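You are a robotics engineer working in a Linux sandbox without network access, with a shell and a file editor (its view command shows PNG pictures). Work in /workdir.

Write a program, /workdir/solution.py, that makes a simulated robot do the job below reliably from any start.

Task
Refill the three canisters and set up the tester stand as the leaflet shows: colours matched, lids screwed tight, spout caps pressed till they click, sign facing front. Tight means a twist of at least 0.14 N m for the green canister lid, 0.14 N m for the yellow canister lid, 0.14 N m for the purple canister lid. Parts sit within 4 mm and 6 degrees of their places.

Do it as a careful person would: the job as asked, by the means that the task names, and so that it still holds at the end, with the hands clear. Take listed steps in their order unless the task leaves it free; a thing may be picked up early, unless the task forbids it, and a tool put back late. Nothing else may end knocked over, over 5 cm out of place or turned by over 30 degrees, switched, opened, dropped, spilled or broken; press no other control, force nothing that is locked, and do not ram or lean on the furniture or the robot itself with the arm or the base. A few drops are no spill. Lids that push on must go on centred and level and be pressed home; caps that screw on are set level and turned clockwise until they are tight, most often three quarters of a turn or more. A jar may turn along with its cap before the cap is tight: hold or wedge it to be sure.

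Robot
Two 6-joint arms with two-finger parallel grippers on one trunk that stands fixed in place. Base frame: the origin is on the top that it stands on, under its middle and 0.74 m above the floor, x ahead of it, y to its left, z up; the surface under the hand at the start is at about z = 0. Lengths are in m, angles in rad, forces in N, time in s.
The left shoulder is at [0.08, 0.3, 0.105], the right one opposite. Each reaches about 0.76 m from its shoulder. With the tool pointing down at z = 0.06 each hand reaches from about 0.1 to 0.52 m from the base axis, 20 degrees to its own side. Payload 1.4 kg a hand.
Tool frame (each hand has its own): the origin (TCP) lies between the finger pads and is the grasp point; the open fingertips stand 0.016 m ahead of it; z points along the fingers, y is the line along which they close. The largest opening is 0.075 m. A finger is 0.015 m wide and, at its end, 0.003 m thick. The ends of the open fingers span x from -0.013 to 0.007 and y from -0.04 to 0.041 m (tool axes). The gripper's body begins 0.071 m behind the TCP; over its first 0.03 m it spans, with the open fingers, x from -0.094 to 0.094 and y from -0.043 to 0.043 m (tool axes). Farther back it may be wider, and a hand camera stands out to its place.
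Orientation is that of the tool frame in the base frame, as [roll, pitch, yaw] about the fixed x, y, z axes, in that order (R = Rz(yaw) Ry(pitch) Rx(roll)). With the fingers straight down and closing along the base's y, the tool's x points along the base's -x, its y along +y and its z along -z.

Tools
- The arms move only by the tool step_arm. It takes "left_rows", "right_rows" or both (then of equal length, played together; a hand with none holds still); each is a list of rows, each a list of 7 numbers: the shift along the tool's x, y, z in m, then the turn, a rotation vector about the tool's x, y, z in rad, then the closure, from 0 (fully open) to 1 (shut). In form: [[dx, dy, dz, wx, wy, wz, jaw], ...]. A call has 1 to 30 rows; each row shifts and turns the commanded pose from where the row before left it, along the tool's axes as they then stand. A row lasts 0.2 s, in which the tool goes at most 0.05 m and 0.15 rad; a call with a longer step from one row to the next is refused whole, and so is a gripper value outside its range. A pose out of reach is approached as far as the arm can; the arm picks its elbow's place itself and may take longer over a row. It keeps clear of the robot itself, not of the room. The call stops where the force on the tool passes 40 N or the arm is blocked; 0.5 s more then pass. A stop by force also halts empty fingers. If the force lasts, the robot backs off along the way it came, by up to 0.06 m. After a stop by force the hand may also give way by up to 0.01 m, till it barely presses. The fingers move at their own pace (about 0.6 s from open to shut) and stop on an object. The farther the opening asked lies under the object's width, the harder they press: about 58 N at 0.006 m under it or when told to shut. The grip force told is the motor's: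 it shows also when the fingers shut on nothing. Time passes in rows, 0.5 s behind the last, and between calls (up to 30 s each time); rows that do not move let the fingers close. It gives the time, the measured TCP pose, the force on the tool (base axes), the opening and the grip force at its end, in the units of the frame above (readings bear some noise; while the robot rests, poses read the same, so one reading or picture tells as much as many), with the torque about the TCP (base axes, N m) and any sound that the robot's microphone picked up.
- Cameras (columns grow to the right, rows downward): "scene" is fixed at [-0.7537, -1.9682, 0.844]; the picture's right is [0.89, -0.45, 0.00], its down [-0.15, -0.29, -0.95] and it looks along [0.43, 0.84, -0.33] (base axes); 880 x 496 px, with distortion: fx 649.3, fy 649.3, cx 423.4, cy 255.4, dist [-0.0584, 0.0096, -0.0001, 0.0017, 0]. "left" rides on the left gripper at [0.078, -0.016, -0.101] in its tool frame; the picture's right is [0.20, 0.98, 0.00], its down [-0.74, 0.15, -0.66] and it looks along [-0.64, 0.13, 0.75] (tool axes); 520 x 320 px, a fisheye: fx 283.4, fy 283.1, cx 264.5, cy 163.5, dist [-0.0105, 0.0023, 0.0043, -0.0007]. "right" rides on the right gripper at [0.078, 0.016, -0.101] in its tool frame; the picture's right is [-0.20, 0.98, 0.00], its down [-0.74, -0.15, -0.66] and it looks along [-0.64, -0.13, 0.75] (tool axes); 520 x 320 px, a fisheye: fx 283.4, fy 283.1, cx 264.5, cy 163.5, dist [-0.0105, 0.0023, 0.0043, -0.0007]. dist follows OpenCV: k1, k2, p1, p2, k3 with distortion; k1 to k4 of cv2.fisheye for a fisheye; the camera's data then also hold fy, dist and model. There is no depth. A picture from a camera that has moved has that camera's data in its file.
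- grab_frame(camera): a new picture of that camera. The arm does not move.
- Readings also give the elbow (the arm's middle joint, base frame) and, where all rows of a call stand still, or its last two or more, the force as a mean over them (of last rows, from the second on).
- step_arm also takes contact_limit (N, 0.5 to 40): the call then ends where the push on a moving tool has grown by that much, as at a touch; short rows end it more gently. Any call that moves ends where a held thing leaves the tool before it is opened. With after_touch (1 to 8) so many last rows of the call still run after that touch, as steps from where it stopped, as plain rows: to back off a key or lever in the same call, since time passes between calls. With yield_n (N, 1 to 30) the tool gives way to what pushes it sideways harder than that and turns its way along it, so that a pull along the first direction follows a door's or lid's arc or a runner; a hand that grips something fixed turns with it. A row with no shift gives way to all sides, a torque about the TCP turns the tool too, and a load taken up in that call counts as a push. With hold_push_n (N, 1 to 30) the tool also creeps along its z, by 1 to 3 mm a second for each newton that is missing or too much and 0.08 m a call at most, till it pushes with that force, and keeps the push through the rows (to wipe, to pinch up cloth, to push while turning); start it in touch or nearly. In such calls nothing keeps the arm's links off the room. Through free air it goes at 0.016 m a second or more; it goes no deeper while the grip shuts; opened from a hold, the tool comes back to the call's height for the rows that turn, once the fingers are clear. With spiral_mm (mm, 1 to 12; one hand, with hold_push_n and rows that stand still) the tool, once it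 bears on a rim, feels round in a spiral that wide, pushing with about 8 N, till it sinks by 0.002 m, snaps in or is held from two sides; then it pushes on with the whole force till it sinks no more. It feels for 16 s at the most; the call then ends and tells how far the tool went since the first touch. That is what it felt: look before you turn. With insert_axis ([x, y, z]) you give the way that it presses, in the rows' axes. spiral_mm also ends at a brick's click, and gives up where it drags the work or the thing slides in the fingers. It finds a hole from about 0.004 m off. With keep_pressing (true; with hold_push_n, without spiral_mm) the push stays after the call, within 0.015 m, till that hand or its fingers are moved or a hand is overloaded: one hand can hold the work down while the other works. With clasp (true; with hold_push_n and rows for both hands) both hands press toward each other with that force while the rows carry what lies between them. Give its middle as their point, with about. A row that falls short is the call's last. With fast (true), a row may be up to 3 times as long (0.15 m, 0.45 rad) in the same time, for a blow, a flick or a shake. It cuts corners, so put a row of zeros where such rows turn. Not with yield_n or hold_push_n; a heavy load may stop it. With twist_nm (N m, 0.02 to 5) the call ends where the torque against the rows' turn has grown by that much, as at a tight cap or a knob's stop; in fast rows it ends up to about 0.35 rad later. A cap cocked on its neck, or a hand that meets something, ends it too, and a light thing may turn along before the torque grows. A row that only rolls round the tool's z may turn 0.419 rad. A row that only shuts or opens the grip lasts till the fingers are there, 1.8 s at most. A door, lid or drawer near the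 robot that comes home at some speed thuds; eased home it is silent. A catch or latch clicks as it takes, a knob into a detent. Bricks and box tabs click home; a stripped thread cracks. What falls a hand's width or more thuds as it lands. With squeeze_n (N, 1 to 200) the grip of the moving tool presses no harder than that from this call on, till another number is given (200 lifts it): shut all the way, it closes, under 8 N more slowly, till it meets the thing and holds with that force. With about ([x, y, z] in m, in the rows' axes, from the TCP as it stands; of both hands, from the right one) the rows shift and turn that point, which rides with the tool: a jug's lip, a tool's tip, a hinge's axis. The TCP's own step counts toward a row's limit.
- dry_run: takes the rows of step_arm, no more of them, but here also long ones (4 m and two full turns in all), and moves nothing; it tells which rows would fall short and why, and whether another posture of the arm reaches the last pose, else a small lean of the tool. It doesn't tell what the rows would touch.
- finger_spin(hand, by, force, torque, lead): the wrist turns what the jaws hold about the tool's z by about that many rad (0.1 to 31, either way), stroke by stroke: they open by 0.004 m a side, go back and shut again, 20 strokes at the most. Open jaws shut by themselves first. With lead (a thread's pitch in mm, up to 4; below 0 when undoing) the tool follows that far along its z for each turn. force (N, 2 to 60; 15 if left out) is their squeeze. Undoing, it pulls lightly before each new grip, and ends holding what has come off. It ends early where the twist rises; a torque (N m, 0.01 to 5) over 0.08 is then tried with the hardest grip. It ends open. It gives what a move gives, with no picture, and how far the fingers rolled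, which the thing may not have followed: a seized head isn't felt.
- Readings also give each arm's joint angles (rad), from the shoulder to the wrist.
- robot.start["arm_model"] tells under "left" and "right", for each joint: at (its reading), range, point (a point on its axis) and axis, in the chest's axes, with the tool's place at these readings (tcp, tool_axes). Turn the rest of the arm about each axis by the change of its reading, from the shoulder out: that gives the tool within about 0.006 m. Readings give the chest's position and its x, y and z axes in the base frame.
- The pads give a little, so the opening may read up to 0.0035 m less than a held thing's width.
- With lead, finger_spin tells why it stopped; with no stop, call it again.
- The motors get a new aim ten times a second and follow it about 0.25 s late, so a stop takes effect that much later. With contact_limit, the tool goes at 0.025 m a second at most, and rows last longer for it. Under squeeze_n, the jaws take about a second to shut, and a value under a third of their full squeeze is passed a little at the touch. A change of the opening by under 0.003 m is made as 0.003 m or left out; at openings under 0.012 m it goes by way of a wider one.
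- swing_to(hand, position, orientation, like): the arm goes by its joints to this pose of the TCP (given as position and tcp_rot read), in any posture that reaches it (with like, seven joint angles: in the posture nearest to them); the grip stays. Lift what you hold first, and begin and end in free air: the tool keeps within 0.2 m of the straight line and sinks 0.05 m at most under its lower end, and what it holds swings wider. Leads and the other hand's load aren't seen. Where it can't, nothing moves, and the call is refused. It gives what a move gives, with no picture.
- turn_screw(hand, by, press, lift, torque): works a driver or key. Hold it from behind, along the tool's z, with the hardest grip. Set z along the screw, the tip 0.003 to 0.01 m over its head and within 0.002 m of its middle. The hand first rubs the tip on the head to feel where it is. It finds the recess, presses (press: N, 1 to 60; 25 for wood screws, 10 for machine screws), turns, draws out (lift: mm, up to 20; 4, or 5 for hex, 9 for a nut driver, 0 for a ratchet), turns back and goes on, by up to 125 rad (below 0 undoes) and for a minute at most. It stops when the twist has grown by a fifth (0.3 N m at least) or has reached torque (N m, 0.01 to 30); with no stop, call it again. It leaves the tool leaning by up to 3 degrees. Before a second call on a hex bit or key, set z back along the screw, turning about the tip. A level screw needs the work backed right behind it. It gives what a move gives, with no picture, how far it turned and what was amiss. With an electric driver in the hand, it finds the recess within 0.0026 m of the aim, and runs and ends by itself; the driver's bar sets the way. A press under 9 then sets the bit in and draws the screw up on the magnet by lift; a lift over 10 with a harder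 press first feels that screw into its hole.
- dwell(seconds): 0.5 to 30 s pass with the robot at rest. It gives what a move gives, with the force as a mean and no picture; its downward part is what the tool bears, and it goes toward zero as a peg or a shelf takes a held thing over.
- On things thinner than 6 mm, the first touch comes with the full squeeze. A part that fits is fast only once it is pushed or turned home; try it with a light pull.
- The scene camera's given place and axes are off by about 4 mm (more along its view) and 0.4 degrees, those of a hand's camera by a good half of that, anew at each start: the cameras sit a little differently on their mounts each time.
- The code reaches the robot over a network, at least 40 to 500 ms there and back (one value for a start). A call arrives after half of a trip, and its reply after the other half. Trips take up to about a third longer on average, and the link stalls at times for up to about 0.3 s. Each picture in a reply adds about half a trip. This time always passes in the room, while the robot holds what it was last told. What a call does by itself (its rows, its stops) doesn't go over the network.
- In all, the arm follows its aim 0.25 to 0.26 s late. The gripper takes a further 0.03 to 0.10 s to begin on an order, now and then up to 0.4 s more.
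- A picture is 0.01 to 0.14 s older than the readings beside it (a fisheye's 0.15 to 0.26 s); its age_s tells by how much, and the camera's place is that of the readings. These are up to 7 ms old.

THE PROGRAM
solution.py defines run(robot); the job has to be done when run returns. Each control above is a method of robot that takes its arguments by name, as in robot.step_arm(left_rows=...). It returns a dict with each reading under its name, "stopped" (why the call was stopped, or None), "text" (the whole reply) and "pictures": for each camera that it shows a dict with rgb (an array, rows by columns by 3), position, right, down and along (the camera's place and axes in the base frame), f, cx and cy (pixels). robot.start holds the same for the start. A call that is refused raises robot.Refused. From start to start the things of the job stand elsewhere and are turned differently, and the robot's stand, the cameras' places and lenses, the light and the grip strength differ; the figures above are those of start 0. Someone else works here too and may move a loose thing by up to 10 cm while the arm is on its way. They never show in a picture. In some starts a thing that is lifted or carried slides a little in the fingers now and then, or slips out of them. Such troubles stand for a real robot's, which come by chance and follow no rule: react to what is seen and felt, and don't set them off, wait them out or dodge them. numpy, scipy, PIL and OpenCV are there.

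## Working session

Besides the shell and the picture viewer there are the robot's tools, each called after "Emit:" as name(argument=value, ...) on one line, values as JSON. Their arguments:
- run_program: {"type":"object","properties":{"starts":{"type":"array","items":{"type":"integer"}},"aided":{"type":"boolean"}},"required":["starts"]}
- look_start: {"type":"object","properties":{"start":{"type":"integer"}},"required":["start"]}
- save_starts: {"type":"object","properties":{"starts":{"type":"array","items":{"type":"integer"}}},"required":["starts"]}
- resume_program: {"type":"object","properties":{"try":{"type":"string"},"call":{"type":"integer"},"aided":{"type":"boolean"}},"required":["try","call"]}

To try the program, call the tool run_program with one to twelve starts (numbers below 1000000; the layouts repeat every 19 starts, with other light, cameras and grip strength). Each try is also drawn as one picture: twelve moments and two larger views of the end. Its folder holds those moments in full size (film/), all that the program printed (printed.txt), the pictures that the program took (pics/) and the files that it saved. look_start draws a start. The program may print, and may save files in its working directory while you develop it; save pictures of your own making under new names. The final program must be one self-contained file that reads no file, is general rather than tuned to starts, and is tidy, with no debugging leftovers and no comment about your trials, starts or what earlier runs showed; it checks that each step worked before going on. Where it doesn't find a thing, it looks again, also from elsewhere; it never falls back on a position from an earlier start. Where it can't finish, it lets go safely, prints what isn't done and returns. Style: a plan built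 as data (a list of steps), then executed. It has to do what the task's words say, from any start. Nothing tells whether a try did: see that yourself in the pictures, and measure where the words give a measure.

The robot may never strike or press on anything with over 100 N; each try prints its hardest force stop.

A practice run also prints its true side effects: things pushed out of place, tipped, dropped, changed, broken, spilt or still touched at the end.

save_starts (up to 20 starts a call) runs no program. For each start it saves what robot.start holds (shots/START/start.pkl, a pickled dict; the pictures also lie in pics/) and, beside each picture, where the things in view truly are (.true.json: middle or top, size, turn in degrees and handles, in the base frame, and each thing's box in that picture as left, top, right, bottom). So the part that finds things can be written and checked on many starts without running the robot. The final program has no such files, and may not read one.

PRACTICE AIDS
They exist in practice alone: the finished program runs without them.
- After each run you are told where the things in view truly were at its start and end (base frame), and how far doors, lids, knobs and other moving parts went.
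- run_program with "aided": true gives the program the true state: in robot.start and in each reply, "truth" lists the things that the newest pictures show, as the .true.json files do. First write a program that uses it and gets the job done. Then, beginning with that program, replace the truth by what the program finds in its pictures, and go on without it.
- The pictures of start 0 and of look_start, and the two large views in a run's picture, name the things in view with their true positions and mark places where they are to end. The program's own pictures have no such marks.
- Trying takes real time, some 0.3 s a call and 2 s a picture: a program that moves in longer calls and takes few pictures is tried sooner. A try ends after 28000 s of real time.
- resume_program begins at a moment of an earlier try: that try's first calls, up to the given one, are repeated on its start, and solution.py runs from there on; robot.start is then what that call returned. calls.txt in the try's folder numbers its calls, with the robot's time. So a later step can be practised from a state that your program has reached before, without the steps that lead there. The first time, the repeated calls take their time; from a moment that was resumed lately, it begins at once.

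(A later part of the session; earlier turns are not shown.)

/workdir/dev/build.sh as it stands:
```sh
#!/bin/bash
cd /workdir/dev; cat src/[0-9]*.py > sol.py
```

```bash
cd /workdir && cat dev/src/3_vision.py
```

```text
# ---------------------------------------------------------------- pictures

Outline = namedtuple("Outline", "points pixels normals shades")
Fit = namedtuple("Fit", "twist information evidence share count")
# How many pixels away edges are sought in each round of a fit. None first shifts the outline as a whole.
WIDE, NARROW = (None, 6, 4, 2.5, 2), (2.5, 2)


class Picture:
    """A hand camera's picture, with a map of each shade and of what the robot itself hides."""

    def __init__(self, data, arm, arms):
        self.data = data
        self.links = np.vstack([balls for each in arms for balls in each.link_balls(each.joints)])
        self.links[:, :3] = apply(inverse(arm.camera), self.links[:, :3])
        self.image = cv2.GaussianBlur(data["rgb"].astype(np.float32), (0, 0), 0.6)
        self.size = np.array(self.image.shape[1::-1])
        self.blocked = np.zeros(self.size[::-1], bool)
        logs = np.log(self.image + 12)
        tint = logs[..., 1] - (logs[..., 0] + logs[..., 2]) / 2
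        bench = (tint > 0.08) & (tint < 0.25)
        if bench.mean() > 0.03:
            logs += np.log([122, 147, 133], dtype=np.float32) - np.median(logs[bench], axis=0)
        red, green, blue = logs.transpose(2, 0, 1)
        self.shades = {
            "green": np.minimum(green - red - 0.19, green - blue - 0.1) / 0.22,
            "yellow": (np.minimum(red, green) - blue - 3 * np.maximum(0, red - green - 0.3)) / 0.4,
            "purple": np.minimum(blue - green, 2.5 * (red - green + 0.12)) / 0.25,
            "red": (red - green - 0.15 - 1.5 * np.maximum(0, np.abs(green - blue) - 0.15)) / 0.25,
            "light": 3 * (red - 4.6) - 8 * np.minimum(np.abs(green - red), 0.2), "dark": 3 * (4.9 - green), "any": np.ones_like(red)}
        self.bench = (np.abs(green - red - 0.186) < 0.07) & (np.abs(green - blue - 0.1) < 0.06) & (green > 4.3)
        if not arm.mount_checked and arm.gap > OPEN_GAP - 0.001:
            self.check_mount(arm)
        self.blocked = self.finger_mask(arm)

    def project(self, points):
        data = self.data
        radius = np.hypot(points[..., 0], points[..., 1]) + 1e-12
        angle = np.arctan2(radius, points[..., 2])
        scale = angle * np.polyval([*data["dist"][::-1], 1], angle ** 2) / radius
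        return points[..., :2] * scale[..., None] * [data["f"], data["fy"]] + [data["cx"], data["cy"]]

    def rays(self, pixels):
        data = self.data
        flat = (pixels - np.array([data["cx"], data["cy"]])) / [data["f"], data["fy"]]
        bent = np.linalg.norm(flat, axis=1) + 1e-12
        angle = bent / np.polyval([*data["dist"][::-1], 1], bent ** 2)
        return np.c_[flat * (np.sin(angle) / bent)[:, None], np.cos(angle)]

    def check_mount(self, arm):
        """Correct the camera's place on the hand by where it sees the open fingers."""
        fit = self.fit(Part("fingers"), inverse(arm.mount), np.diag(np.repeat([0.0025, 0.003], 3) ** 2), [])
        if fit and fit.share > 0.85:
            arm.mount, arm.mount_checked = inverse(twist_pose(fit.twist)) @ arm.mount, True

    def finger_mask(self, arm):
        mask = np.zeros(self.size[::-1], np.uint8)
        for side in (-1, 1):
            sections = self.project(apply(inverse(arm.mount), finger_points(arm.gap, side))).reshape(-1, 4, 2)
            for pair in zip(sections, sections[1:]):
                cv2.fillConvexPoly(mask, cv2.convexHull(np.vstack(pair).astype(np.int32)), 1)
        mask[int(0.84 * self.size[1]):] = 1
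        return cv2.dilate(mask, cv2.getStructuringElement(cv2.MORPH_ELLIPSE, (9, 9))) > 0

    def shows(self, pixels):
        inside = ((pixels > 3) & (pixels < self.size - 4)).all(1)
        inside[inside] = ~self.blocked[pixels[inside, 1].astype(int), pixels[inside, 0].astype(int)]
        return inside

    def shade_at(self, shades, pixels):
        """Each row of pixels read in its own shade's map."""
        pixels = pixels.astype(np.float32)
        values = np.zeros(pixels.shape[:2], np.float32)
        for shade in set(shades):
            rows = shades == shade
            values[rows] = cv2.remap(self.shades[shade], pixels[rows], None, cv2.INTER_LINEAR, borderMode=cv2.BORDER_REPLICATE)
        return values

    def outline(self, part, view, others):
        """The part's visible edges if it stood at the pose `view` in the camera frame."""
        eye = inverse(view)[:3, 3]
        pieces = [sample_edge(edge, eye) for edge in part.shape.edges]
        points, along, inward = (np.vstack(column) for column in zip(*pieces))
        shades = np.repeat([part.colour if e.shade == "own" else e.shade for e in part.shape.edges], [len(p[0]) for p in pieces])
        seen = apply(view, points)
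        pixels = self.project(seen)
        along, inward = (self.project(apply(view, points + 1e-4 * way)) - pixels for way in (along, inward))
        normals = along[:, ::-1] * [1, -1] / (np.linalg.norm(along, axis=1)[:, None] + 1e-12)
        breadth = (normals * inward).sum(1) * np.linalg.norm(seen, axis=1) / (1e-4 * self.data["f"])
        keep = self.shows(pixels) & (np.abs(breadth) > 0.12)
        nearest = np.clip(seen @ self.links[:, :3].T / (seen ** 2).sum(1)[:, None], 0, 1)[..., None] * seen[:, None]
        keep &= (np.linalg.norm(nearest - self.links[:, :3], axis=2) > self.links[:, 3]).all(1)
        for solid in part.shape.solids:
            keep[keep] = ~hides(solid, eye, points[keep], -0.0005)
        for other, other_view in others:
            into = inverse(other_view)
            for solid in other.shape.solids:
                keep[keep] = ~hides(solid, into[:3, 3], apply(into, seen[keep]), 0.002)
        return Outline(points[keep], pixels[keep], -np.sign(breadth[keep])[:, None] * normals[keep], shades[keep])

    def best_shift(self, outline, reach):
        """The shift in the picture that lays the outline best on its shades."""
        pixels, normals, shades = (column[::1 + len(outline.pixels) // 150] for column in outline[1:])
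        steps = np.linspace(-reach, reach, 2 * min(int(reach / 1.5) + 1, 15) + 1)
        shifts = np.array(list(itertools.product(steps, steps)))
        inner, outer = (np.clip(self.shade_at(shades, (pixels + way * normals)[:, None] + shifts), 0.2, 1.2) for way in (-1.8, 2.2))
        weights = np.where(np.isin(shades, ("light", "dark")), 0.5, 1)
        return shifts[np.argmax(weights @ (inner - outer) * (1 - 0.1 * (shifts ** 2).sum(1) / reach ** 2))]

    def find_edges(self, outline, reach):
        """How far along its normal each point's edge lies, and whether one was found."""
        offsets = np.arange(-reach - 2, reach + 2.01, 0.5)
        pixels = (outline.pixels[:, None] + offsets[:, None] * outline.normals[:, None]).astype(np.float32)
        profile = cv2.remap(self.image, pixels, None, cv2.INTER_CUBIC, borderMode=cv2.BORDER_REPLICATE)
        profile[outline.shades == "red"] @= np.array([[1, 0, 0], [-1, 0, 0], [0, 0, 0]], np.float32)
        slope = np.linalg.norm(profile[:, 5:-3] - profile[:, 3:-5], axis=2)
        shade = self.shade_at(outline.shades, pixels)
        inner, outer = shade[:, :-8], shade[:, 8:]
        fitting = np.where(np.isin(outline.shades, ("light", "dark"))[:, None], inner > outer + 0.15, inner > 0.7)
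        peak = np.pad((slope[:, 1:-1] >= slope[:, :-2]) & (slope[:, 1:-1] > slope[:, 2:]), ((0, 0), (1, 1)))
        offsets = offsets[4:-4]
        merit = (fitting & peak & (slope > 5)) * np.minimum(slope, 25) * np.exp(-0.5 * (offsets / (0.6 * reach)) ** 2)
        rows, best = np.arange(len(merit)), np.clip(merit.argmax(1), 1, len(offsets) - 2)
        before, top, after = (slope[rows, best + i] for i in (-1, 0, 1))
        fine = np.clip(0.5 * (before - after) / np.minimum(before - 2 * top + after, -1e-6), -0.5, 0.5)
        return offsets[best] + 0.5 * fine, merit[rows, best] > 0

    def pixel_rates(self, points, view):
        """How the points' pixels move with a twist of the part."""
        pixels = self.project(apply(view, points))
        moves = [np.eye(3)[i] for i in range(3)] + [np.cross(np.eye(3)[i], points) for i in range(3)]
        return np.stack([(self.project(apply(view, points + 1e-5 * move)) - pixels) / 1e-5 for move in moves], -1)

    def fit(self, part, view, spread, others, reaches=WIDE):
        """Fit the part's outline, starting from `view` with that covariance. None if out of sight."""
        prior, twist = np.linalg.inv(spread), np.zeros(6)
        grain = max(1.0, 0.2 / length(apply(view, UP * part.shape.colour_z)))
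        for reach in reaches:
            now = view @ twist_pose(twist)
            outline = self.outline(part, now, others)
            if len(outline.points) < 16:
                return None
            rates = self.pixel_rates(outline.points, now)
            if reach is None:
                doubt = np.sqrt(np.einsum("nai,ij,naj->na", rates, spread, rates).max(1).mean())
                misses = outline.normals @ self.best_shift(outline, np.clip(3 * doubt, 4, 45))
                found, scales, noise = np.ones(len(misses), bool), [100], 10.0
            else:
                misses, found = self.find_edges(outline, np.round(reach * grain))
                scales, noise = grain * np.maximum(reach * 0.6 ** np.arange(5), 0.5), grain
            rates = np.einsum("na,nai->ni", outline.normals, rates)
            misses = misses + rates @ twist
            for scale in scales:
                weights = found / (1 + ((misses - rates @ twist) / scale) ** 2) / noise ** 2
                information, evidence = (rates.T * weights) @ rates, rates.T @ (weights * misses)
                twist = np.linalg.solve(information + prior, evidence)
        agree = found & (np.abs(misses - rates @ twist) < 0.8 * grain)
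        return Fit(twist, information, evidence, agree.mean(), int(agree.sum()))

    def patches(self, colour):
        """The pixels of each sizeable patch of a colour."""
        mask = ((self.shades[colour] > 0.9) & ~self.blocked).astype(np.uint8)
        count, labels, stats, _ = cv2.connectedComponentsWithStats(cv2.morphologyEx(mask, cv2.MORPH_CLOSE, np.ones((3, 3))))
        return [np.argwhere(labels == i)[:, ::-1] for i in range(1, count) if stats[i, cv2.CC_STAT_AREA] > 90]

    def covers(self, part, view, pixels):
        """The share of the pixels that the part would cover."""
        into = inverse(view)
        far = apply(into, self.rays(pixels[::1 + len(pixels) // 150]))
        return np.any([hides(solid, into[:3, 3], far, 0.002) for solid in part.shape.solids], axis=0).mean()


# ---------------------------------------------------------------- what is known of the bench

ON_BENCH = (0.03, 0.03, 0.0003, 0.001, 0.001, 0.2)
ON_SIDE = (0.03, 0.03, 0.002, 0.04, 0.04, 0.2)
ASKEW = (0.03, 0.03, 0.006, 0.15, 0.15, 0.2)
OFF_SEAT = (0.004, 0.004, 0.003, 0.1, 0.1, 0.02)
SET_DOWN = (0.002, 0.002, 0.002, 0.02, 0.02, 0.02)
IN_SLOT = (0.0004, 0.0005, 0.001, 0.005, 0.06, 0.003)
IN_HAND = (0.0015, 0.0005, 0.001, 0.01, 0.04, 0.015)
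CELL = 0.01
GRID = np.stack(np.meshgrid(np.arange(0, 0.72, CELL), np.arange(-1, 1.1, CELL), [0.0], indexing="ij"), -1)[:, :, 0]
LEAFLET_X, LEAFLET_SLOPE = 0.47, 0.33
FIT_NOISE = np.diag(np.repeat([0.00025, 0.003], 3) ** 2)


class World:
    """The parts' poses and the arms' errors, with one covariance over them all."""

    def __init__(self, arms):
        self.arms = arms
        self.stand, self.sign, self.block = Part("stand"), Part("sign", "red"), Part("block")
        self.parts = [self.stand] + [Part(k, c) for k in ("lid", "canister", "roll", "cap") for c in COLOURS] + [self.sign]
        self.sign.seat = Seat(self.stand, pose([SLOT_X, 0, PLATE_Z]), 0.06, RAIL_Z - PLATE_Z, 0)
        for colour in COLOURS:
            canister, roll, lid, cap = (self.part(kind, colour) for kind in ("canister", "roll", "lid", "cap"))
            canister.seat = Seat(self.stand, pose([0, RING_Y[colour], PLATE_Z]), 0.039, RING_Z - PLATE_Z, 0)
            roll.seat = Seat(canister, pose(UP * 0.004), 0.111, 0.096, 0.036)
            lid.seat = Seat(canister, pose(UP * 0.0915), 0.0235, 0.0085, 0)
            cap.seat = Seat(lid, pose(UP * 0.017), 0.021, 0.006, 0.001)
        size = 0
        for owner, count in [(arm, len(ERROR_SPREAD)) for arm in arms] + [(part, 6) for part in self.parts]:
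            owner.states, size = slice(size, size + count), size + count
        self.covariance = np.diag(np.r_[ERROR_SPREAD, ERROR_SPREAD, np.zeros(6 * len(self.parts))] ** 2)
        self.votes = np.zeros(GRID.shape[:2])

    def part(self, kind, colour=None):
        return next(p for p in self.parts if p.kind == kind and colour in (None, p.colour))

    def known(self):
        return [part for part in self.parts + [self.block] if part.place is not None]

    def put(self, part, place, spread, holder=None, support=None):
        """Take the part to be at this place, whatever was thought before."""
        part.place, part.holder, part.support = place, holder, support
        self.covariance[part.states, :] = self.covariance[:, part.states] = 0
        self.doubt(part, spread)

    def doubt(self, part, spread):
        """Add doubt about a part's pose, along the base's axes or, while it is held, along the tool's at the pads."""
        into = adjoint(inverse(part.place) @ pose(PAD if part.holder else part.position))
        self.covariance[part.states, part.states] += into * np.square(spread) @ into.T

    def forget(self, part):
        part.lost_at, part.missed = part.position, True
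        part.place = part.holder = part.support = None

    def account_for_motion(self, arm):
        """The play in a joint is drawn anew as the joint moves."""
        kept = np.exp(-np.abs(arm.joints - arm.seen_at) / 0.03 - 0.05)
        index = np.arange(arm.states.start, arm.states.stop)[PLAY]
        arm.errors[PLAY] *= kept
        arm.seen_at = arm.joints
        self.covariance[index, :] *= kept[:, None]
        self.covariance[:, index] *= kept
        self.covariance[index, index] += PLAY_SPREAD ** 2 * (1 - kept ** 2)
        self.covariance[arm.states, arm.states] += np.diag((0.01 * ERROR_SPREAD) ** 2)

    def sensitivity(self, arm, part):
        """How the states change the part's pose as that arm's camera sees it."""
        matrix = np.zeros((6, len(self.covariance)))
        if not part.holder:
            matrix[:, arm.states] = -adjoint(inverse(part.pose)) @ arm.error_twists()
        matrix[:, part.states] = np.eye(6)
        return matrix

    def in_the_way(self, arm, part, view):
        """The other parts that may hide this one, each with its pose in the camera frame."""
        if part is self.sign and not part.handled:
            self.block.place = shifted(part.pose, -UP * BLOCK_SLOT_Z)
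        into, result = inverse(arm.camera), []
        sight = apply(view, UP * part.shape.height / 2)
        for other in self.known():
            other_view = into @ other.pose
            middle = apply(other_view, UP * other.shape.height / 2)
            aside = length(middle - sight * np.clip(middle @ sight / (sight @ sight), 0, 1))
            if other is not part and aside < sum(0.16 if p.kind == "stand" else 0.08 for p in (part, other)):
                result.append((other, other_view))
        return result

    def try_fit(self, arm, picture, part):
        view = inverse(arm.camera) @ part.pose
        if length(view[:3, 3]) > 0.62:
            return None
        matrix = self.sensitivity(arm, part)
        spread = matrix @ self.covariance @ matrix.T + FIT_NOISE
        others = self.in_the_way(arm, part, view)
        fits = [picture.fit(part, view, 2 * spread, others, reaches) for reaches in [WIDE] + [NARROW] * bool(part.holder)]
        rated = [(fit, fit.twist @ np.linalg.solve(spread, fit.twist)) for fit in fits if fit]
        fit, surprise = max(rated, key=lambda pair: pair[0].share - 0.01 * pair[1], default=(None, 0))
        return fit if surprise < 40 else None

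    def update(self, arm, part, fit):
        matrix = self.sensitivity(arm, part)
        cross = self.covariance @ matrix.T
        gain = cross @ np.linalg.inv(np.eye(6) + fit.information @ (matrix @ cross + FIT_NOISE))
        change = gain @ fit.evidence
        self.covariance -= gain @ fit.information @ cross.T
        self.covariance = (self.covariance + self.covariance.T) / 2
        for each in self.arms:
            each.errors += change[each.states]
        for each in self.parts:
            if each.place is not None:
                each.place = each.place @ twist_pose(change[each.states])

    def observe(self, arm, picture):
        """Learn from a picture. Returns the parts that it shows where they were expected, or newly."""
        self.account_for_motion(arm)
        self.map_bench(arm, picture)
        seen = []
        for part in self.parts:
            if part.place is not None and part.holder in (None, arm) and not part.hidden:
                fit = self.try_fit(arm, picture, part)
                if fit and fit.share > 0.5 and fit.count >= 16:
                    self.update(arm, part, fit)
                    seen.append(part)
        seen += self.find_seated(arm, picture)
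        seen += self.discover(arm, picture, seen)
        if self.sign in seen and not self.sign.holder and not self.sign.support:
            self.block.place = shifted(self.sign.pose, -UP * BLOCK_SLOT_Z)
            self.read_sign(arm, picture)
        return seen

    def map_bench(self, arm, picture):
        """Vote on which cells of the grid are bare bench."""
        camera = arm.camera
        cells = np.linalg.norm(GRID - camera[:3, 3], axis=2) < 1.7 * camera[2, 3]
        pixels = picture.project(apply(inverse(camera), GRID[cells]))
        shown = picture.shows(pixels)
        cells[cells] = shown
        self.votes[cells] += picture.bench[tuple(pixels[shown, ::-1].T.astype(int))] - 0.4

    def guesses(self, arm, picture, part, colour, patch):
        """Where the part might stand if this patch of colour belongs to it."""
        camera = arm.camera
        rays = picture.rays(patch) @ camera[:3, :3].T
        if rays[:, 2].max() > -0.25:
            return []
        spots = camera[:3, 3] + rays * ((part.shape.colour_z - camera[2, 3]) / rays[:, 2:])
        middle = spots.mean(0) * [1, 1, 0]
        if not 0.02 < middle[0] < 0.66 or np.ptp(spots, axis=0).max() > (0.22 if part.kind != "cap" else 0.07):
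            return []
        if part.place is None and middle[0] < LEAFLET_X:
            part.lost_at = middle
        if part.kind == "stand":
            return [pose(middle, turn(UP * yaw)) @ pose([0, -RING_Y[colour], 0]) for yaw in (0, -0.2, 0.2)]
        if part.kind == "sign":
            (x, y), sides, angle = cv2.minAreaRect(spots[:, :2].astype(np.float32))
            yaw = (np.radians(angle) + np.pi / 2 * (sides[0] > sides[1]) + np.pi / 2) % np.pi - np.pi / 2
            return [pose([x, y, BLOCK_SLOT_Z], turn(UP * yaw))] if max(sides) > 0.125 else []
        if part.kind in ("lid", "cap"):
            return [pose(middle)]
        towards = (camera[:3, 3] - middle) * [1, 1, 0]
        middle = middle - 0.3 * part.shape.width * towards / length(towards)
        return [pose(middle)] + [part.lying(middle, heading) for heading in HEADINGS[::2] if part.lost]

    def discover(self, arm, picture, seen):
        """Explain patches of colour by loose parts that were not found where expected."""
        found = []
        for colour in COLOURS + ("red",):
            for patch in picture.patches(colour):
                into = inverse(arm.camera)
                shown = [p for p in self.known() if p in seen + found or p.holder or p.support or p is self.stand]
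                if any(picture.covers(p, into @ p.pose, patch) > 0.5 for p in shown if p.colour in (colour, None)):
                    continue
                options = [p for p in self.parts if p not in shown and (p.colour == colour or p is self.stand and colour in COLOURS)]
                trials = [self.try_guess(arm, picture, part, guess, spread, patch)
                          for part in options for guess in self.guesses(arm, picture, part, colour, patch)
                          for spread in [ON_SIDE if lean_of(guess) > 1 else ON_BENCH] + [ASKEW] * part.lost]
                trials = [trial for trial in trials if trial]
                if trials:
                    _, part, guess, spread, fit = max(trials, key=lambda trial: trial[0])
                    self.put(part, guess, spread)
                    self.update(arm, part, fit)
                    found.append(part)
        return found

    def find_seated(self, arm, picture):
        """Lost parts that the picture shows at their seats, or caught on the rim of them."""
        found = []
        for part in self.parts:
            if part.lost and part.handled and part.kind in ("canister", "lid", "sign"):
                places = [part.seat.pose() @ pose([x, y, z]) for x, y in itertools.product((0, -0.01, 0.01), repeat=2)
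                          for z in (0, part.seat.mouth)]
                if self.refit(arm, picture, part, places, OFF_SEAT, 0.75):
                    part.support = part.seat.support if part.seat.has_taken(part) else None
                    found.append(part)
        return found

    def try_place(self, arm, picture, part, place, spread):
        """How the part would fit the picture if it were at that place."""
        kept = part.place, self.covariance.copy()
        self.put(part, place, spread, part.holder, part.support)
        fit = self.try_fit(arm, picture, part)
        part.place, self.covariance = kept
        return fit

    def try_guess(self, arm, picture, part, guess, spread, patch):
        """The merit and the fit of a guess, if it explains the patch. A part is rather thought level than askew."""
        fit = self.try_place(arm, picture, part, guess, spread)
        if fit and fit.share > 0.5:
            shift, swing = fit.twist.reshape(2, 3) @ guess[:3, :3].T
            guess = shifted(turned(guess, swing * UP, guess[:3, 3]), shift * [1, 1, 0])
            fit = self.try_place(arm, picture, part, guess, spread)
        share = fit.share - 0.1 * (spread is ASKEW) if fit else 0
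        if share > (0.7 if part.place is None else 0.78) and fit.count >= (250 if part is self.stand else 32):
            cover = picture.covers(part, inverse(arm.camera) @ guess @ twist_pose(fit.twist), patch)
            if cover > 0.9:
                return share * cover, part, guess, spread, fit
        return None

    def refit(self, arm, picture, part, places, spread, share):
        """Take the part to be at whichever of these places fits the picture best. Returns whether any does."""
        trials = [(self.try_place(arm, picture, part, place, spread), place) for place in places]
        trials = [(fit, place) for fit, place in trials if fit and fit.share > share and fit.count >= 24]
        if trials:
            fit, place = max(trials, key=lambda trial: trial[0].share)
            self.put(part, place, spread, part.holder, part.support)
            self.update(arm, part, fit)
        return bool(trials)

    def refit_load(self, arm, picture):
        """Find the held part again after it has slid or swung between the pads."""
        slides = itertools.product((0, -0.004, 0.004), (0, 0.004, 0.008, 0.012, -0.004), (0, -0.1, 0.1, -0.2, 0.2))
        places = [shifted(turned(arm.load.place, [0, swing, 0], PAD), [x, 0, z]) for x, z, swing in slides]
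        return self.refit(arm, picture, arm.load, places, IN_HAND, 0.6)

    def is_capped(self, arm, picture, lid):
        """Whether the lid's own colour covers the dark hole of its spout."""
        hole = [[x, y, lid.shape.height] for x, y in itertools.product(np.linspace(-0.005, 0.005, 5), repeat=2)]
        pixels = picture.project(apply(inverse(arm.camera) @ lid.pose, hole))
        return (picture.shade_at(np.array([lid.colour]), pixels[None]) > 0.7).mean() > 0.9

    def read_sign(self, arm, picture):
        """Only the back of the sign is plain red: turn its frame round if what is taken for its front looks so."""
        view = inverse(arm.camera) @ self.sign.pose
        eye = inverse(view)[:3, 3]
        pixels = picture.project(apply(view, list(itertools.product([0], np.linspace(-0.06, 0.06, 13), (0.02, 0.027, 0.034)))))
        if eye[0] < -0.3 * length(eye) and picture.shows(pixels).all():
            if (picture.shade_at(np.array(["red"]), pixels[None]) > 0.8).mean() > 0.8:
                self.put(self.sign, self.sign.pose @ pose(axes=turn(UP * np.pi)), (0.002, 0.002, 0.0003, 0.01, 0.01, 0.02))
```

```bash
cd /workdir && cat dev/src/4_plan.py; cat dev/harness.py; cat dev/full.py; cat dev/fin.py
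```

```text
# ---------------------------------------------------------------- where the arms can go

# How a part is held: the pads' height over its base, the gaps to come and to leave with, the
# squeeze, and what it costs to lean the hand.
Grip = namedtuple("Grip", "height coming leaving squeeze lean_cost")
GRIPS = {"canister": Grip(0.075, 0.075, 0.067, 18, 1.5), "roll": Grip(0.075, 0.072, 0.058, 14, 1.5),
         "lid": Grip(0.0095, 0.075, 0.075, 20, 4), "cap": Grip(0.0105, 0.055, 0.047, 14, 4),
         "sign": Grip(0.043, 0.04, 0.017, 40, 20)}
LEANS = np.radians([0, 10, -10, 20, -20, 30, -30, 38])
TUCKED = np.array([0, -0.45, 1.35, 1.1, np.pi / 2, 0])
POLE = Tube(0, 0, 0.05, 0, 0.8)
NO_WAY, EASY, REGRIP_COST = 1000.0, 6.0, 2.0


class Reach(namedtuple("Reach", "cost arm tool hover gap")):
    """A way to take or leave a part: the tool's pose there, how far above that it hovers first, and the gap."""

    @property
    def posture(self):
        return self.arm.solve(shifted(self.tool, UP * self.hover), -0.1)


def bench_seat(place):
    return Seat(None, place, 0.03, 0.018, 0)


def hover_over(part):
    """How far above its grip the hand passes over a part."""
    return part.shape.height + 0.035 - GRIPS[part.kind].height


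def grips_on(part, place, lean, lower=0.0):
    """Tool poses with this lean that hold the part when it is at this place, so much nearer its base than usual."""
    point = apply(place, UP * (GRIPS[part.kind].height - lower))
    headings = HEADINGS
    if part.kind == "sign" or lean_of(place) > 1:
        x, y, _ = place[:3, 1 if part.kind == "sign" else 2]
        headings = np.arctan2(y, x) + np.array([0, np.pi])
    return [pose(point, tool_axes(heading, lean)) @ pose(-PAD) for heading in headings]


def presses_on(part, lean):
    """Tool poses with this lean that set the lowest edge of the shut fingertips on the middle of the part's top."""
    top, edge = apply(part.pose, UP * part.shape.height), np.array([0.007 * np.sign(lean), 0, FINGER[0][0]])
    return [pose(top, tool_axes(heading, lean)) @ pose(-edge) for heading in HEADINGS]


class Planner:
    """Chooses grips and routes that keep clear of all that is known."""

    def __init__(self, world):
        self.world = world
        self.tried = []

    def room(self, balls):
        """The distances from the bench, the left wall, the leaflet's side of the bench and the pole."""
        bare = self.world.votes > 0
        ys = GRID[0, :, 1]
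        wall = max(ys[bare.sum(0) > 15].max(initial=0) - 0.03, 0.42)
        depth = bare[GRID[:, 0, 0] >= LEAFLET_X].sum(0)
        front = LEAFLET_X + CELL * np.maximum(minimum_filter1d(depth, 5) - 1.5, 0)
        x, y, z, radius = balls.T
        ahead = np.minimum(np.interp(y, ys, front) + LEAFLET_SLOPE * z, 0.73) - x
        ahead = np.where(x < 0.7, np.maximum(ahead, z - 0.28), ahead)
        return [(distance - radius).min() for distance in (z, wall - y, ahead, distance_to(POLE, balls[:, :3]))]

    def clearances(self, arm, postures, gap, load=None, ignore=()):
        """How near the arm comes to each thing in these postures. `load` is a part and its place in the hand."""
        hand = arm.hand_balls(gap)
        if load:
            points = apply(load[1], np.vstack([surface_points(solid) for solid in load[0].shape.solids]))
            hand = np.vstack([hand, np.c_[points, np.zeros(len(points))]])
        balls, own = [], []
        for joints in postures:
            near, far = arm.link_balls(joints)
            moved = np.c_[apply(arm.true_tool(joints), hand[:, :3]), hand[:, 3]]
            own.append(gap_between(moved, near))
            balls += [moved, far, near[2:]]
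        balls = np.vstack(balls)
        result = self.room(balls) + [min(own)]
        for part in self.world.known():
            if part not in ignore and not part.holder:
                local = apply(inverse(part.pose), balls[:, :3])
                result += [(distance_to(solid, local) - balls[:, 3]).min() for solid in part.shape.solids]
        for other in self.world.arms:
            if other is not arm and other not in ignore:
                result.append(gap_between(balls, other.body_balls()) - 0.015)
        return np.array(result)

    def route(self, arm, goal):
        """Joint waypoints to the goal by way of raised postures, short and with room to spare."""
        start, load = arm.joints, arm.load and (arm.load, arm.load.place)
        at_ends = self.clearances(arm, [start, goal], arm.gap, load)
        ways = [(joint_path([start, *corners, goal]), corners) for corners in itertools.product(raised(arm, start), raised(arm, goal))]
        best_cost, best = NO_WAY, None
        for path, corners in sorted(ways, key=lambda way: len(way[0])):
            cost = 0.02 * len(path)
            if cost < best_cost:
                cost += crowding(self.clearances(arm, joint_path(corners), arm.gap, load), 0.03)
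            if cost < best_cost:
                room = self.clearances(arm, path, arm.gap, load)
                room = room[room < at_ends - 0.003 - 0.1 * np.abs(at_ends)]
                cost += 3 * crowding(room, 0.025)
                if cost < best_cost and room.min(initial=1) > 0.005:
                    best_cost, best = cost, path[1:]
        if best is None:
            raise NoRoute(f"no clear route for the {arm.side} arm")
        return best

    def best_reach(self, arm, tools, hover, gap, load=None, ignore=(), strict=True):
        """The tool pose, of these, that is easiest on the joints, has most room and is unlike those tried before."""
        options, ignore = [], [*ignore, *self.world.arms]
        for tool in tools:
            postures = [arm.solve(shifted(tool, UP * share * hover), 0.07 * strict) for share in (0, 1)]
            if postures[0] is not None and postures[1] is not None:
                repeats = sum(length((tool - old)[:3] * [1, 1, 1, 20]) < 0.7 for old in self.tried)
                options.append((max(arm.strain(joints) for joints in postures) + repeats, postures, tool))
        best = Reach(NO_WAY, arm, None, hover, gap)
        for strain, (low, high), tool in sorted(options, key=lambda option: option[0]):
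            if strain >= best.cost:
                break
            room = np.minimum(self.clearances(arm, [low, (low + high) / 2], gap, ignore=ignore),
                              self.clearances(arm, [high], gap, load, ignore))
            cost = strain + 3 * crowding(room[1:], 0.02)
            if room.min() > (0 if strict else -0.004) and cost < best.cost:
                best = best._replace(cost=cost, tool=tool)
        return best

    def to_leave(self, arm, part, held, seat, strict=True):
        """How to bring a part that is held so to its seat."""
        yaws = [0] if part.kind == "sign" else HEADINGS
        tools = [seat.release() @ pose(axes=turn(UP * yaw)) @ inverse(held) for yaw in yaws]
        ignore = [part, seat.support] if part.kind == "cap" else [part]
        return self.best_reach(arm, tools, seat.entry - seat.released, GRIPS[part.kind].leaving, (part, held), ignore, strict)

    def to_touch(self, part, tools_for, hover, gap):
        """Either arm's way to one of the poses that `tools_for` gives, with the least lean that will do."""
        for lean in LEANS:
            reaches = [self.best_reach(arm, tools_for(lean), hover, gap, ignore=[part]) for arm in self.world.arms]
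            best = min(reaches, key=lambda reach: reach.cost)
            if best.tool is not None:
                return best
        raise Trouble(f"no room to get at the {part.name}")

    def transfer(self, part, place, seat, lower=0.0):
        """The cheapest way for one arm to take the part at that place, counting the way to leave it."""
        grip, best = GRIPS[part.kind], Reach(NO_WAY, None, None, 0, 0)
        gap = grip.leaving if lean_of(place) > 1 else grip.coming
        for lean, arm in itertools.product(LEANS, self.world.arms):
            tools = grips_on(part, place, lean, lower)
            for alike in [tools] if len(tools) > 2 else [[tool] for tool in tools]:
                cost = abs(lean) * grip.lean_cost
                if cost < best.cost:
                    take = self.best_reach(arm, alike, hover_over(part), gap, ignore=[part])
                    if cost + take.cost < best.cost:
                        cost += take.cost + self.to_leave(arm, part, inverse(take.tool) @ place, seat).cost
                        best = min(best, take._replace(cost=cost), key=lambda reach: reach.cost)
        return best

    def free_spots(self, part):
        """Seats on bare bench between the arms, the roomiest first."""
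        room = cv2.distanceTransform(binary_closing(self.world.votes > 0).astype(np.uint8), cv2.DIST_L2, 5) * CELL
        for other in self.world.known():
            if other is not part:
                local = apply(inverse(other.pose), GRID + UP * 0.01)
                room = np.min([room] + [distance_to(solid, local) for solid in other.shape.solids], axis=0)
        merit = np.minimum(room, 0.1) - np.linalg.norm((GRID - [0.28, 0, 0]) * [0.15, 0.25, 0], axis=2) - (room < 0.045)
        spots = []
        while len(spots) < 60 and merit.max() > -0.5:
            spot = GRID[np.unravel_index(merit.argmax(), merit.shape)]
            merit[np.linalg.norm(GRID - spot, axis=2) < 0.045] = -1
            spots.append(bench_seat(pose(spot)))
        return spots

    def legs(self, part):
        """Ways to move the part on, each as cost, grip and goal: to its seat, or upright if it has fallen,
        and then to free spots where a hand can take a better grip."""
        spots = self.free_spots(part)
        goals, stops = [part.seat], [(spot, 0) for spot in spots if part.kind != "sign"]
        if part.fallen:
            goals = spots
            stops = [(bench_seat(part.lying(spot.place[:3, 3], heading)), lower)
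                     for spot, heading, lower in itertools.product(spots[:8], HEADINGS[::3], (0.03, 0, 0.055))]
        for goal in goals:
            reach = self.transfer(part, part.pose, goal)
            yield reach.cost, reach, goal
        for stop, lower in stops:
            reach = self.transfer(part, part.pose, stop, lower)
            if reach.cost < NO_WAY:
                onward = min(self.transfer(part, stop.pose(), goal).cost for goal in goals[::8])
                yield max(reach.cost, onward) + REGRIP_COST, reach, stop

    def first_leg(self, part):
        """How to take the part, and where to: the first way that is easy, or else the cheapest."""
        best = (NO_WAY,)
        for leg in self.legs(part):
            best = min(best, leg, key=lambda each: each[0])
            if best[0] < EASY:
                break
        if best[0] >= NO_WAY:
            raise Trouble(f"no way to bring the {part.name} to its place")
        return best[1:]

    def stroke(self, lid):
        """The arm and the tool poses that turn the lid farthest clockwise in one grip, and at which of them to come down."""
        options = []
        ignore = [part for part in self.world.parts if part.colour == lid.colour and part.kind != "cap"] + self.world.arms
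        for lean, arm in itertools.product(LEANS[[0, 1, 3]], self.world.arms):
            run, entries = [], []
            for tool in 2 * grips_on(lid, pose(lid.position), lean)[::-1]:
                joints = arm.solve(tool, 0.06)
                if joints is None or self.clearances(arm, [joints], OPEN_GAP, ignore=ignore).min() < 0.004:
                    run, entries = [], []
                    continue
                if arm.solve(shifted(tool, UP * hover_over(lid)), 0.04) is not None:
                    entries = entries + [len(run)]
                run = run + [tool]
                if entries and len(run) > 6:
                    options.append((len(run) - 15 * lean, arm, run, entries[0]))
        if not options:
            raise Trouble(f"no room to turn the {lid.name}")
        return max(options, key=lambda option: option[0])[1:]


def crowding(clearances, wanted):
    return (np.clip(1 - clearances / wanted, 0, None) ** 2).sum()


def gap_between(first, second):
    return (cdist(first[:, :3], second[:, :3]) - first[:, 3:] - second[:, 3]).min()


def raised(arm, joints):
    """This posture, and others with the hand straight above it or the arm tucked up."""
    above = [arm.solve(shifted(arm.true_tool(joints), UP * rise)) for rise in (0.04, 0.08, 0.13)]
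    tucked = [joints + share * (TUCKED - joints) * [0, 1, 1, 1, 1, 0] for share in (0, 0.2, 0.45, 1)]
    return tucked + [posture for posture in above if posture is not None]


def joint_path(corners):
    path = [corners[0]]
    for corner in corners[1:]:
        count = int(np.ceil(length((corner - path[-1]) * [1.3, 1.3, 1.2, 0.8, 0.7, 0.7]) / 0.1))
        path += list(np.linspace(path[-1], corner, count + 1)[1:])
    return path


import sys,os,pickle,time,traceback,shutil,glob,inspect
from dbg import *
S.Link.__getstate__=lambda s:{**s.__dict__,'robot':None,'reading':{k:v for k,v in s.reading.items() if k!='pictures'}}
KLOG=[];N=[0];LOG=[];TRUTH={}
def caller():
    return '/'.join(f.function for f in inspect.stack()[2:9][::-1] if f.filename.endswith('sol.py') and f.function not in('call','play','wrap'))[-22:]
_call=S.Link.call
def call(self,name,**kw):
    N[0]+=1
    r=_call(self,name,**kw)
    if 'truth' in r: TRUTH.clear();TRUTH.update({t['name']:t for t in r['truth']})
    LOG.append((N[0],name,kw,{k:v for k,v in r.items() if k!='pictures'},None))
    if name!='grab_frame':
        for a in JOB[0].arms:
            if kw.get('hand')==a.side or a.side+'_rows' in kw or name=='dwell':
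                if not r['stopped']: KLOG.append((N[0],a.side,a.joints,a.solve(a.base_error()@a.aim@S.twist_pose(a.errors[S.TOOL]),-1),a.errors.copy(),a.read('contact_force'),a.read('wrist_torque'),a.chain(a.joints)))
                o={k:(np.round(v,3).tolist() if isinstance(v,list) else v) for k,v in kw.items() if not k.endswith('_rows') and k!='hand'}
                extra=' '.join(l for l in r['text'].split('\n') if not l.startswith(('left_','right_','chest','time','left joints','right joints')))
                print(f"#{N[0]} {caller()} {name if name!='step_arm' else len(kw[a.side+'_rows'])} {o or ''} {a.side[0]} p{np.round(a.tool[:3,3]*1e3,1)} F{np.round(a.read('contact_force'),0)} M{a.read('wrist_torque')} g{a.gap*1e3:.1f}/{a.read('grip_force')} {extra[:260]}".replace('  ',' '))
    return r
S.Link.call=call
_obs=S.World.observe;FOCUS=[None];JOB=[None]
def observe(self,arm,pic):
    os.makedirs('snap',exist_ok=True);pickle.dump((self,arm,pic.data,dict(TRUTH)),open(f'snap/{N[0]:04d}.pkl','wb'))
    c0=arm.camera;seen=_obs(self,arm,pic);D=S.inverse(c0)@arm.camera
    os.makedirs('ov',exist_ok=True);cv2.imwrite(f'ov/{N[0]:04d}.jpg',draw(self,arm,pic,seen,1.5)[...,::-1])
    f=FOCUS[0];msg=''
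    if f is not None and f.place is not None:
        seat=f.seat
        def rel(P):
            R=S.inverse(seat.pose())@P;return f"{np.round(R[:3,3]*1e3,1)} tilt{np.degrees(R[:2,2]).round(1)}"
        if seat.support.place is not None and S.length(seat.pose()[:2,3]-f.position[:2])<.03: msg+=' seat'+rel(f.pose)
        if f.holder: msg+=f" held{np.round(S.apply(f.place,S.UP*S.GRIPS[f.kind].height)*1e3,1)}"
        t=TRUTH.get(tname(f))
        if t: msg+=f" true{t['centre']} tilt{t['tilt']}"
    print(f"#{N[0]} look {arm.side[0]} d{S.length(D[:3,3])*1e3:.1f}/{np.degrees(S.length(S.turn_vector(D[:3,:3]))):.2f} [{' '.join((p.colour or ' ')[0]+p.kind[:3] for p in seen)}]{msg}".replace('  ',' '))
    return seen
S.World.observe=observe
_rf=S.World.refit
def refit(self,arm,pic,part,places,spread,share):
    a=part.place;r=_rf(self,arm,pic,part,places,spread,share)
    if r and a is not None:
        D=part.place@S.inverse(a);print('   REFIT',part.name,'shift',((S.apply(D,S.PAD)-S.PAD if part.holder else part.place[:3,3]-a[:3,3])*1e3).round(1),'turn',np.degrees(S.turn_vector(D[:3,:3])).round(1))
        os.makedirs('ov',exist_ok=True);cv2.imwrite(f'ov/{N[0]:04d}.jpg',draw(self,arm,pic,[part],1.5)[...,::-1])
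    else: print('   REFIT',part.name,r)
    return r
S.World.refit=refit
def save(job):
    pickle.dump((job,N[0]),open(f'ck{N[0]:04d}.pkl','wb'))
def load(robot,fn):
    job,N[0]=pickle.load(open(fn,'rb'));job.link.robot=robot;job.link.snapped=getattr(job.link,'snapped',False);job.upset=getattr(job,'upset',False);job.planner=S.Planner(job.world)
    upgrade(job.world)
    for a in job.arms: a.limits[2,0]=S.LEAST_BEND
    job.link.reading.update({k:v for k,v in robot.start.items() if k!='pictures'});JOB[0]=job;return job
def new(robot):
    JOB[0]=S.Job(robot);shutil.copy('/workdir/dev/sol.py','sol_used.py');return JOB[0]
_T=S.Trouble.__init__
TR=[]
def _ti(self,*a): Exception.__init__(self,*a);print('!! TROUBLE',*a);TR.append(f'{N[0]}:{a[0][-45:]}')
S.Trouble.__init__=_ti
_att=S.Job.attempt
STOP=[True]
def attempt(self,action,*args):
    save(self);print(f'== {action.__name__} {[a.name for a in args]} after call {N[0]} t={self.link.reading["time"]:.0f}')
    FOCUS[0]=args[0] if args else None
    ok=_att(self,action,*args)
    if not ok and STOP[0]: save(self);raise RuntimeError('step failed')
    return ok
S.Job.attempt=attempt
def step(job,name,*args): job.attempt(getattr(S.Job,name),*([job.world.part(*args)] if args else []))
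def rest(job,name,kind,colour):
    job.execute(S.PLAN[[(a.__name__,k,c) for a,k,c in S.PLAN].index((name,kind,colour)):])
def full(robot):
    job=new(robot);job.attempt(S.Job.survey);job.execute(S.PLAN);save(job)
def guard(f):
    def run(robot):
        out=sys.stdout;sys.stdout=open('trace.txt','w',buffering=1)
        try: f(robot);msg='ok'
        except Exception: print(traceback.format_exc()[-700:]);msg=traceback.format_exc()[-80:]
        sys.stdout=out;pickle.dump(LOG,open('log.pkl','wb'));pickle.dump(KLOG,open('klog.pkl','wb'));print(msg,N[0],TR[:6])
    return run
def auto(robot,*runs):
    """load the checkpoint whose time matches the resumed moment"""
    for r in runs:
        for fn in sorted(glob.glob(f'/workdir/runs/{r}/ck*.pkl')):
            j=pickle.load(open(fn,'rb'))[0]
            if abs(j.link.reading['time']-robot.start['time'])<1.2 and S.length(np.array(j.link.reading['left_position'])-robot.start['left_position'])<.003:
                print('loaded',fn);return load(robot,fn)
    raise RuntimeError('no checkpoint')
import sys;sys.path.insert(0,'/workdir/dev')
from harness import *
run=guard(full)
"""final truth of aided runs: fin.py RUNPREFIX"""
from dbg import *
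import sys,glob
for d in sorted(glob.glob(f'/workdir/runs/{sys.argv[1]}*')):
    L=pickle.load(open(d+'/log.pkl','rb'));T={}
    for l in L:
        for t in l[3].get('truth',[]):T[t['name']]=t
    s=T['tester sign'];print(d[-11:],len(L),'sign',s['centre'],s['yaw'],s['tilt'],'caps',[(T[f'{c} spout cap']['centre'][2]) for c in S.COLOURS],'lids',[(T[f'{c} canister lid']['centre'][2],T[f'{c} canister lid']['tilt']) for c in S.COLOURS],'rolls',[T[f'{c} banded wipes roll']['centre'][2] for c in S.COLOURS])
```

```bash
cd /workdir && ./dev/build.sh && cp -r dev/src dev/src_v44 && cp dev/full.py solution.py && cat solution.py
```

```text
import sys;sys.path.insert(0,'/workdir/dev')
from harness import *
run=guard(full)
```

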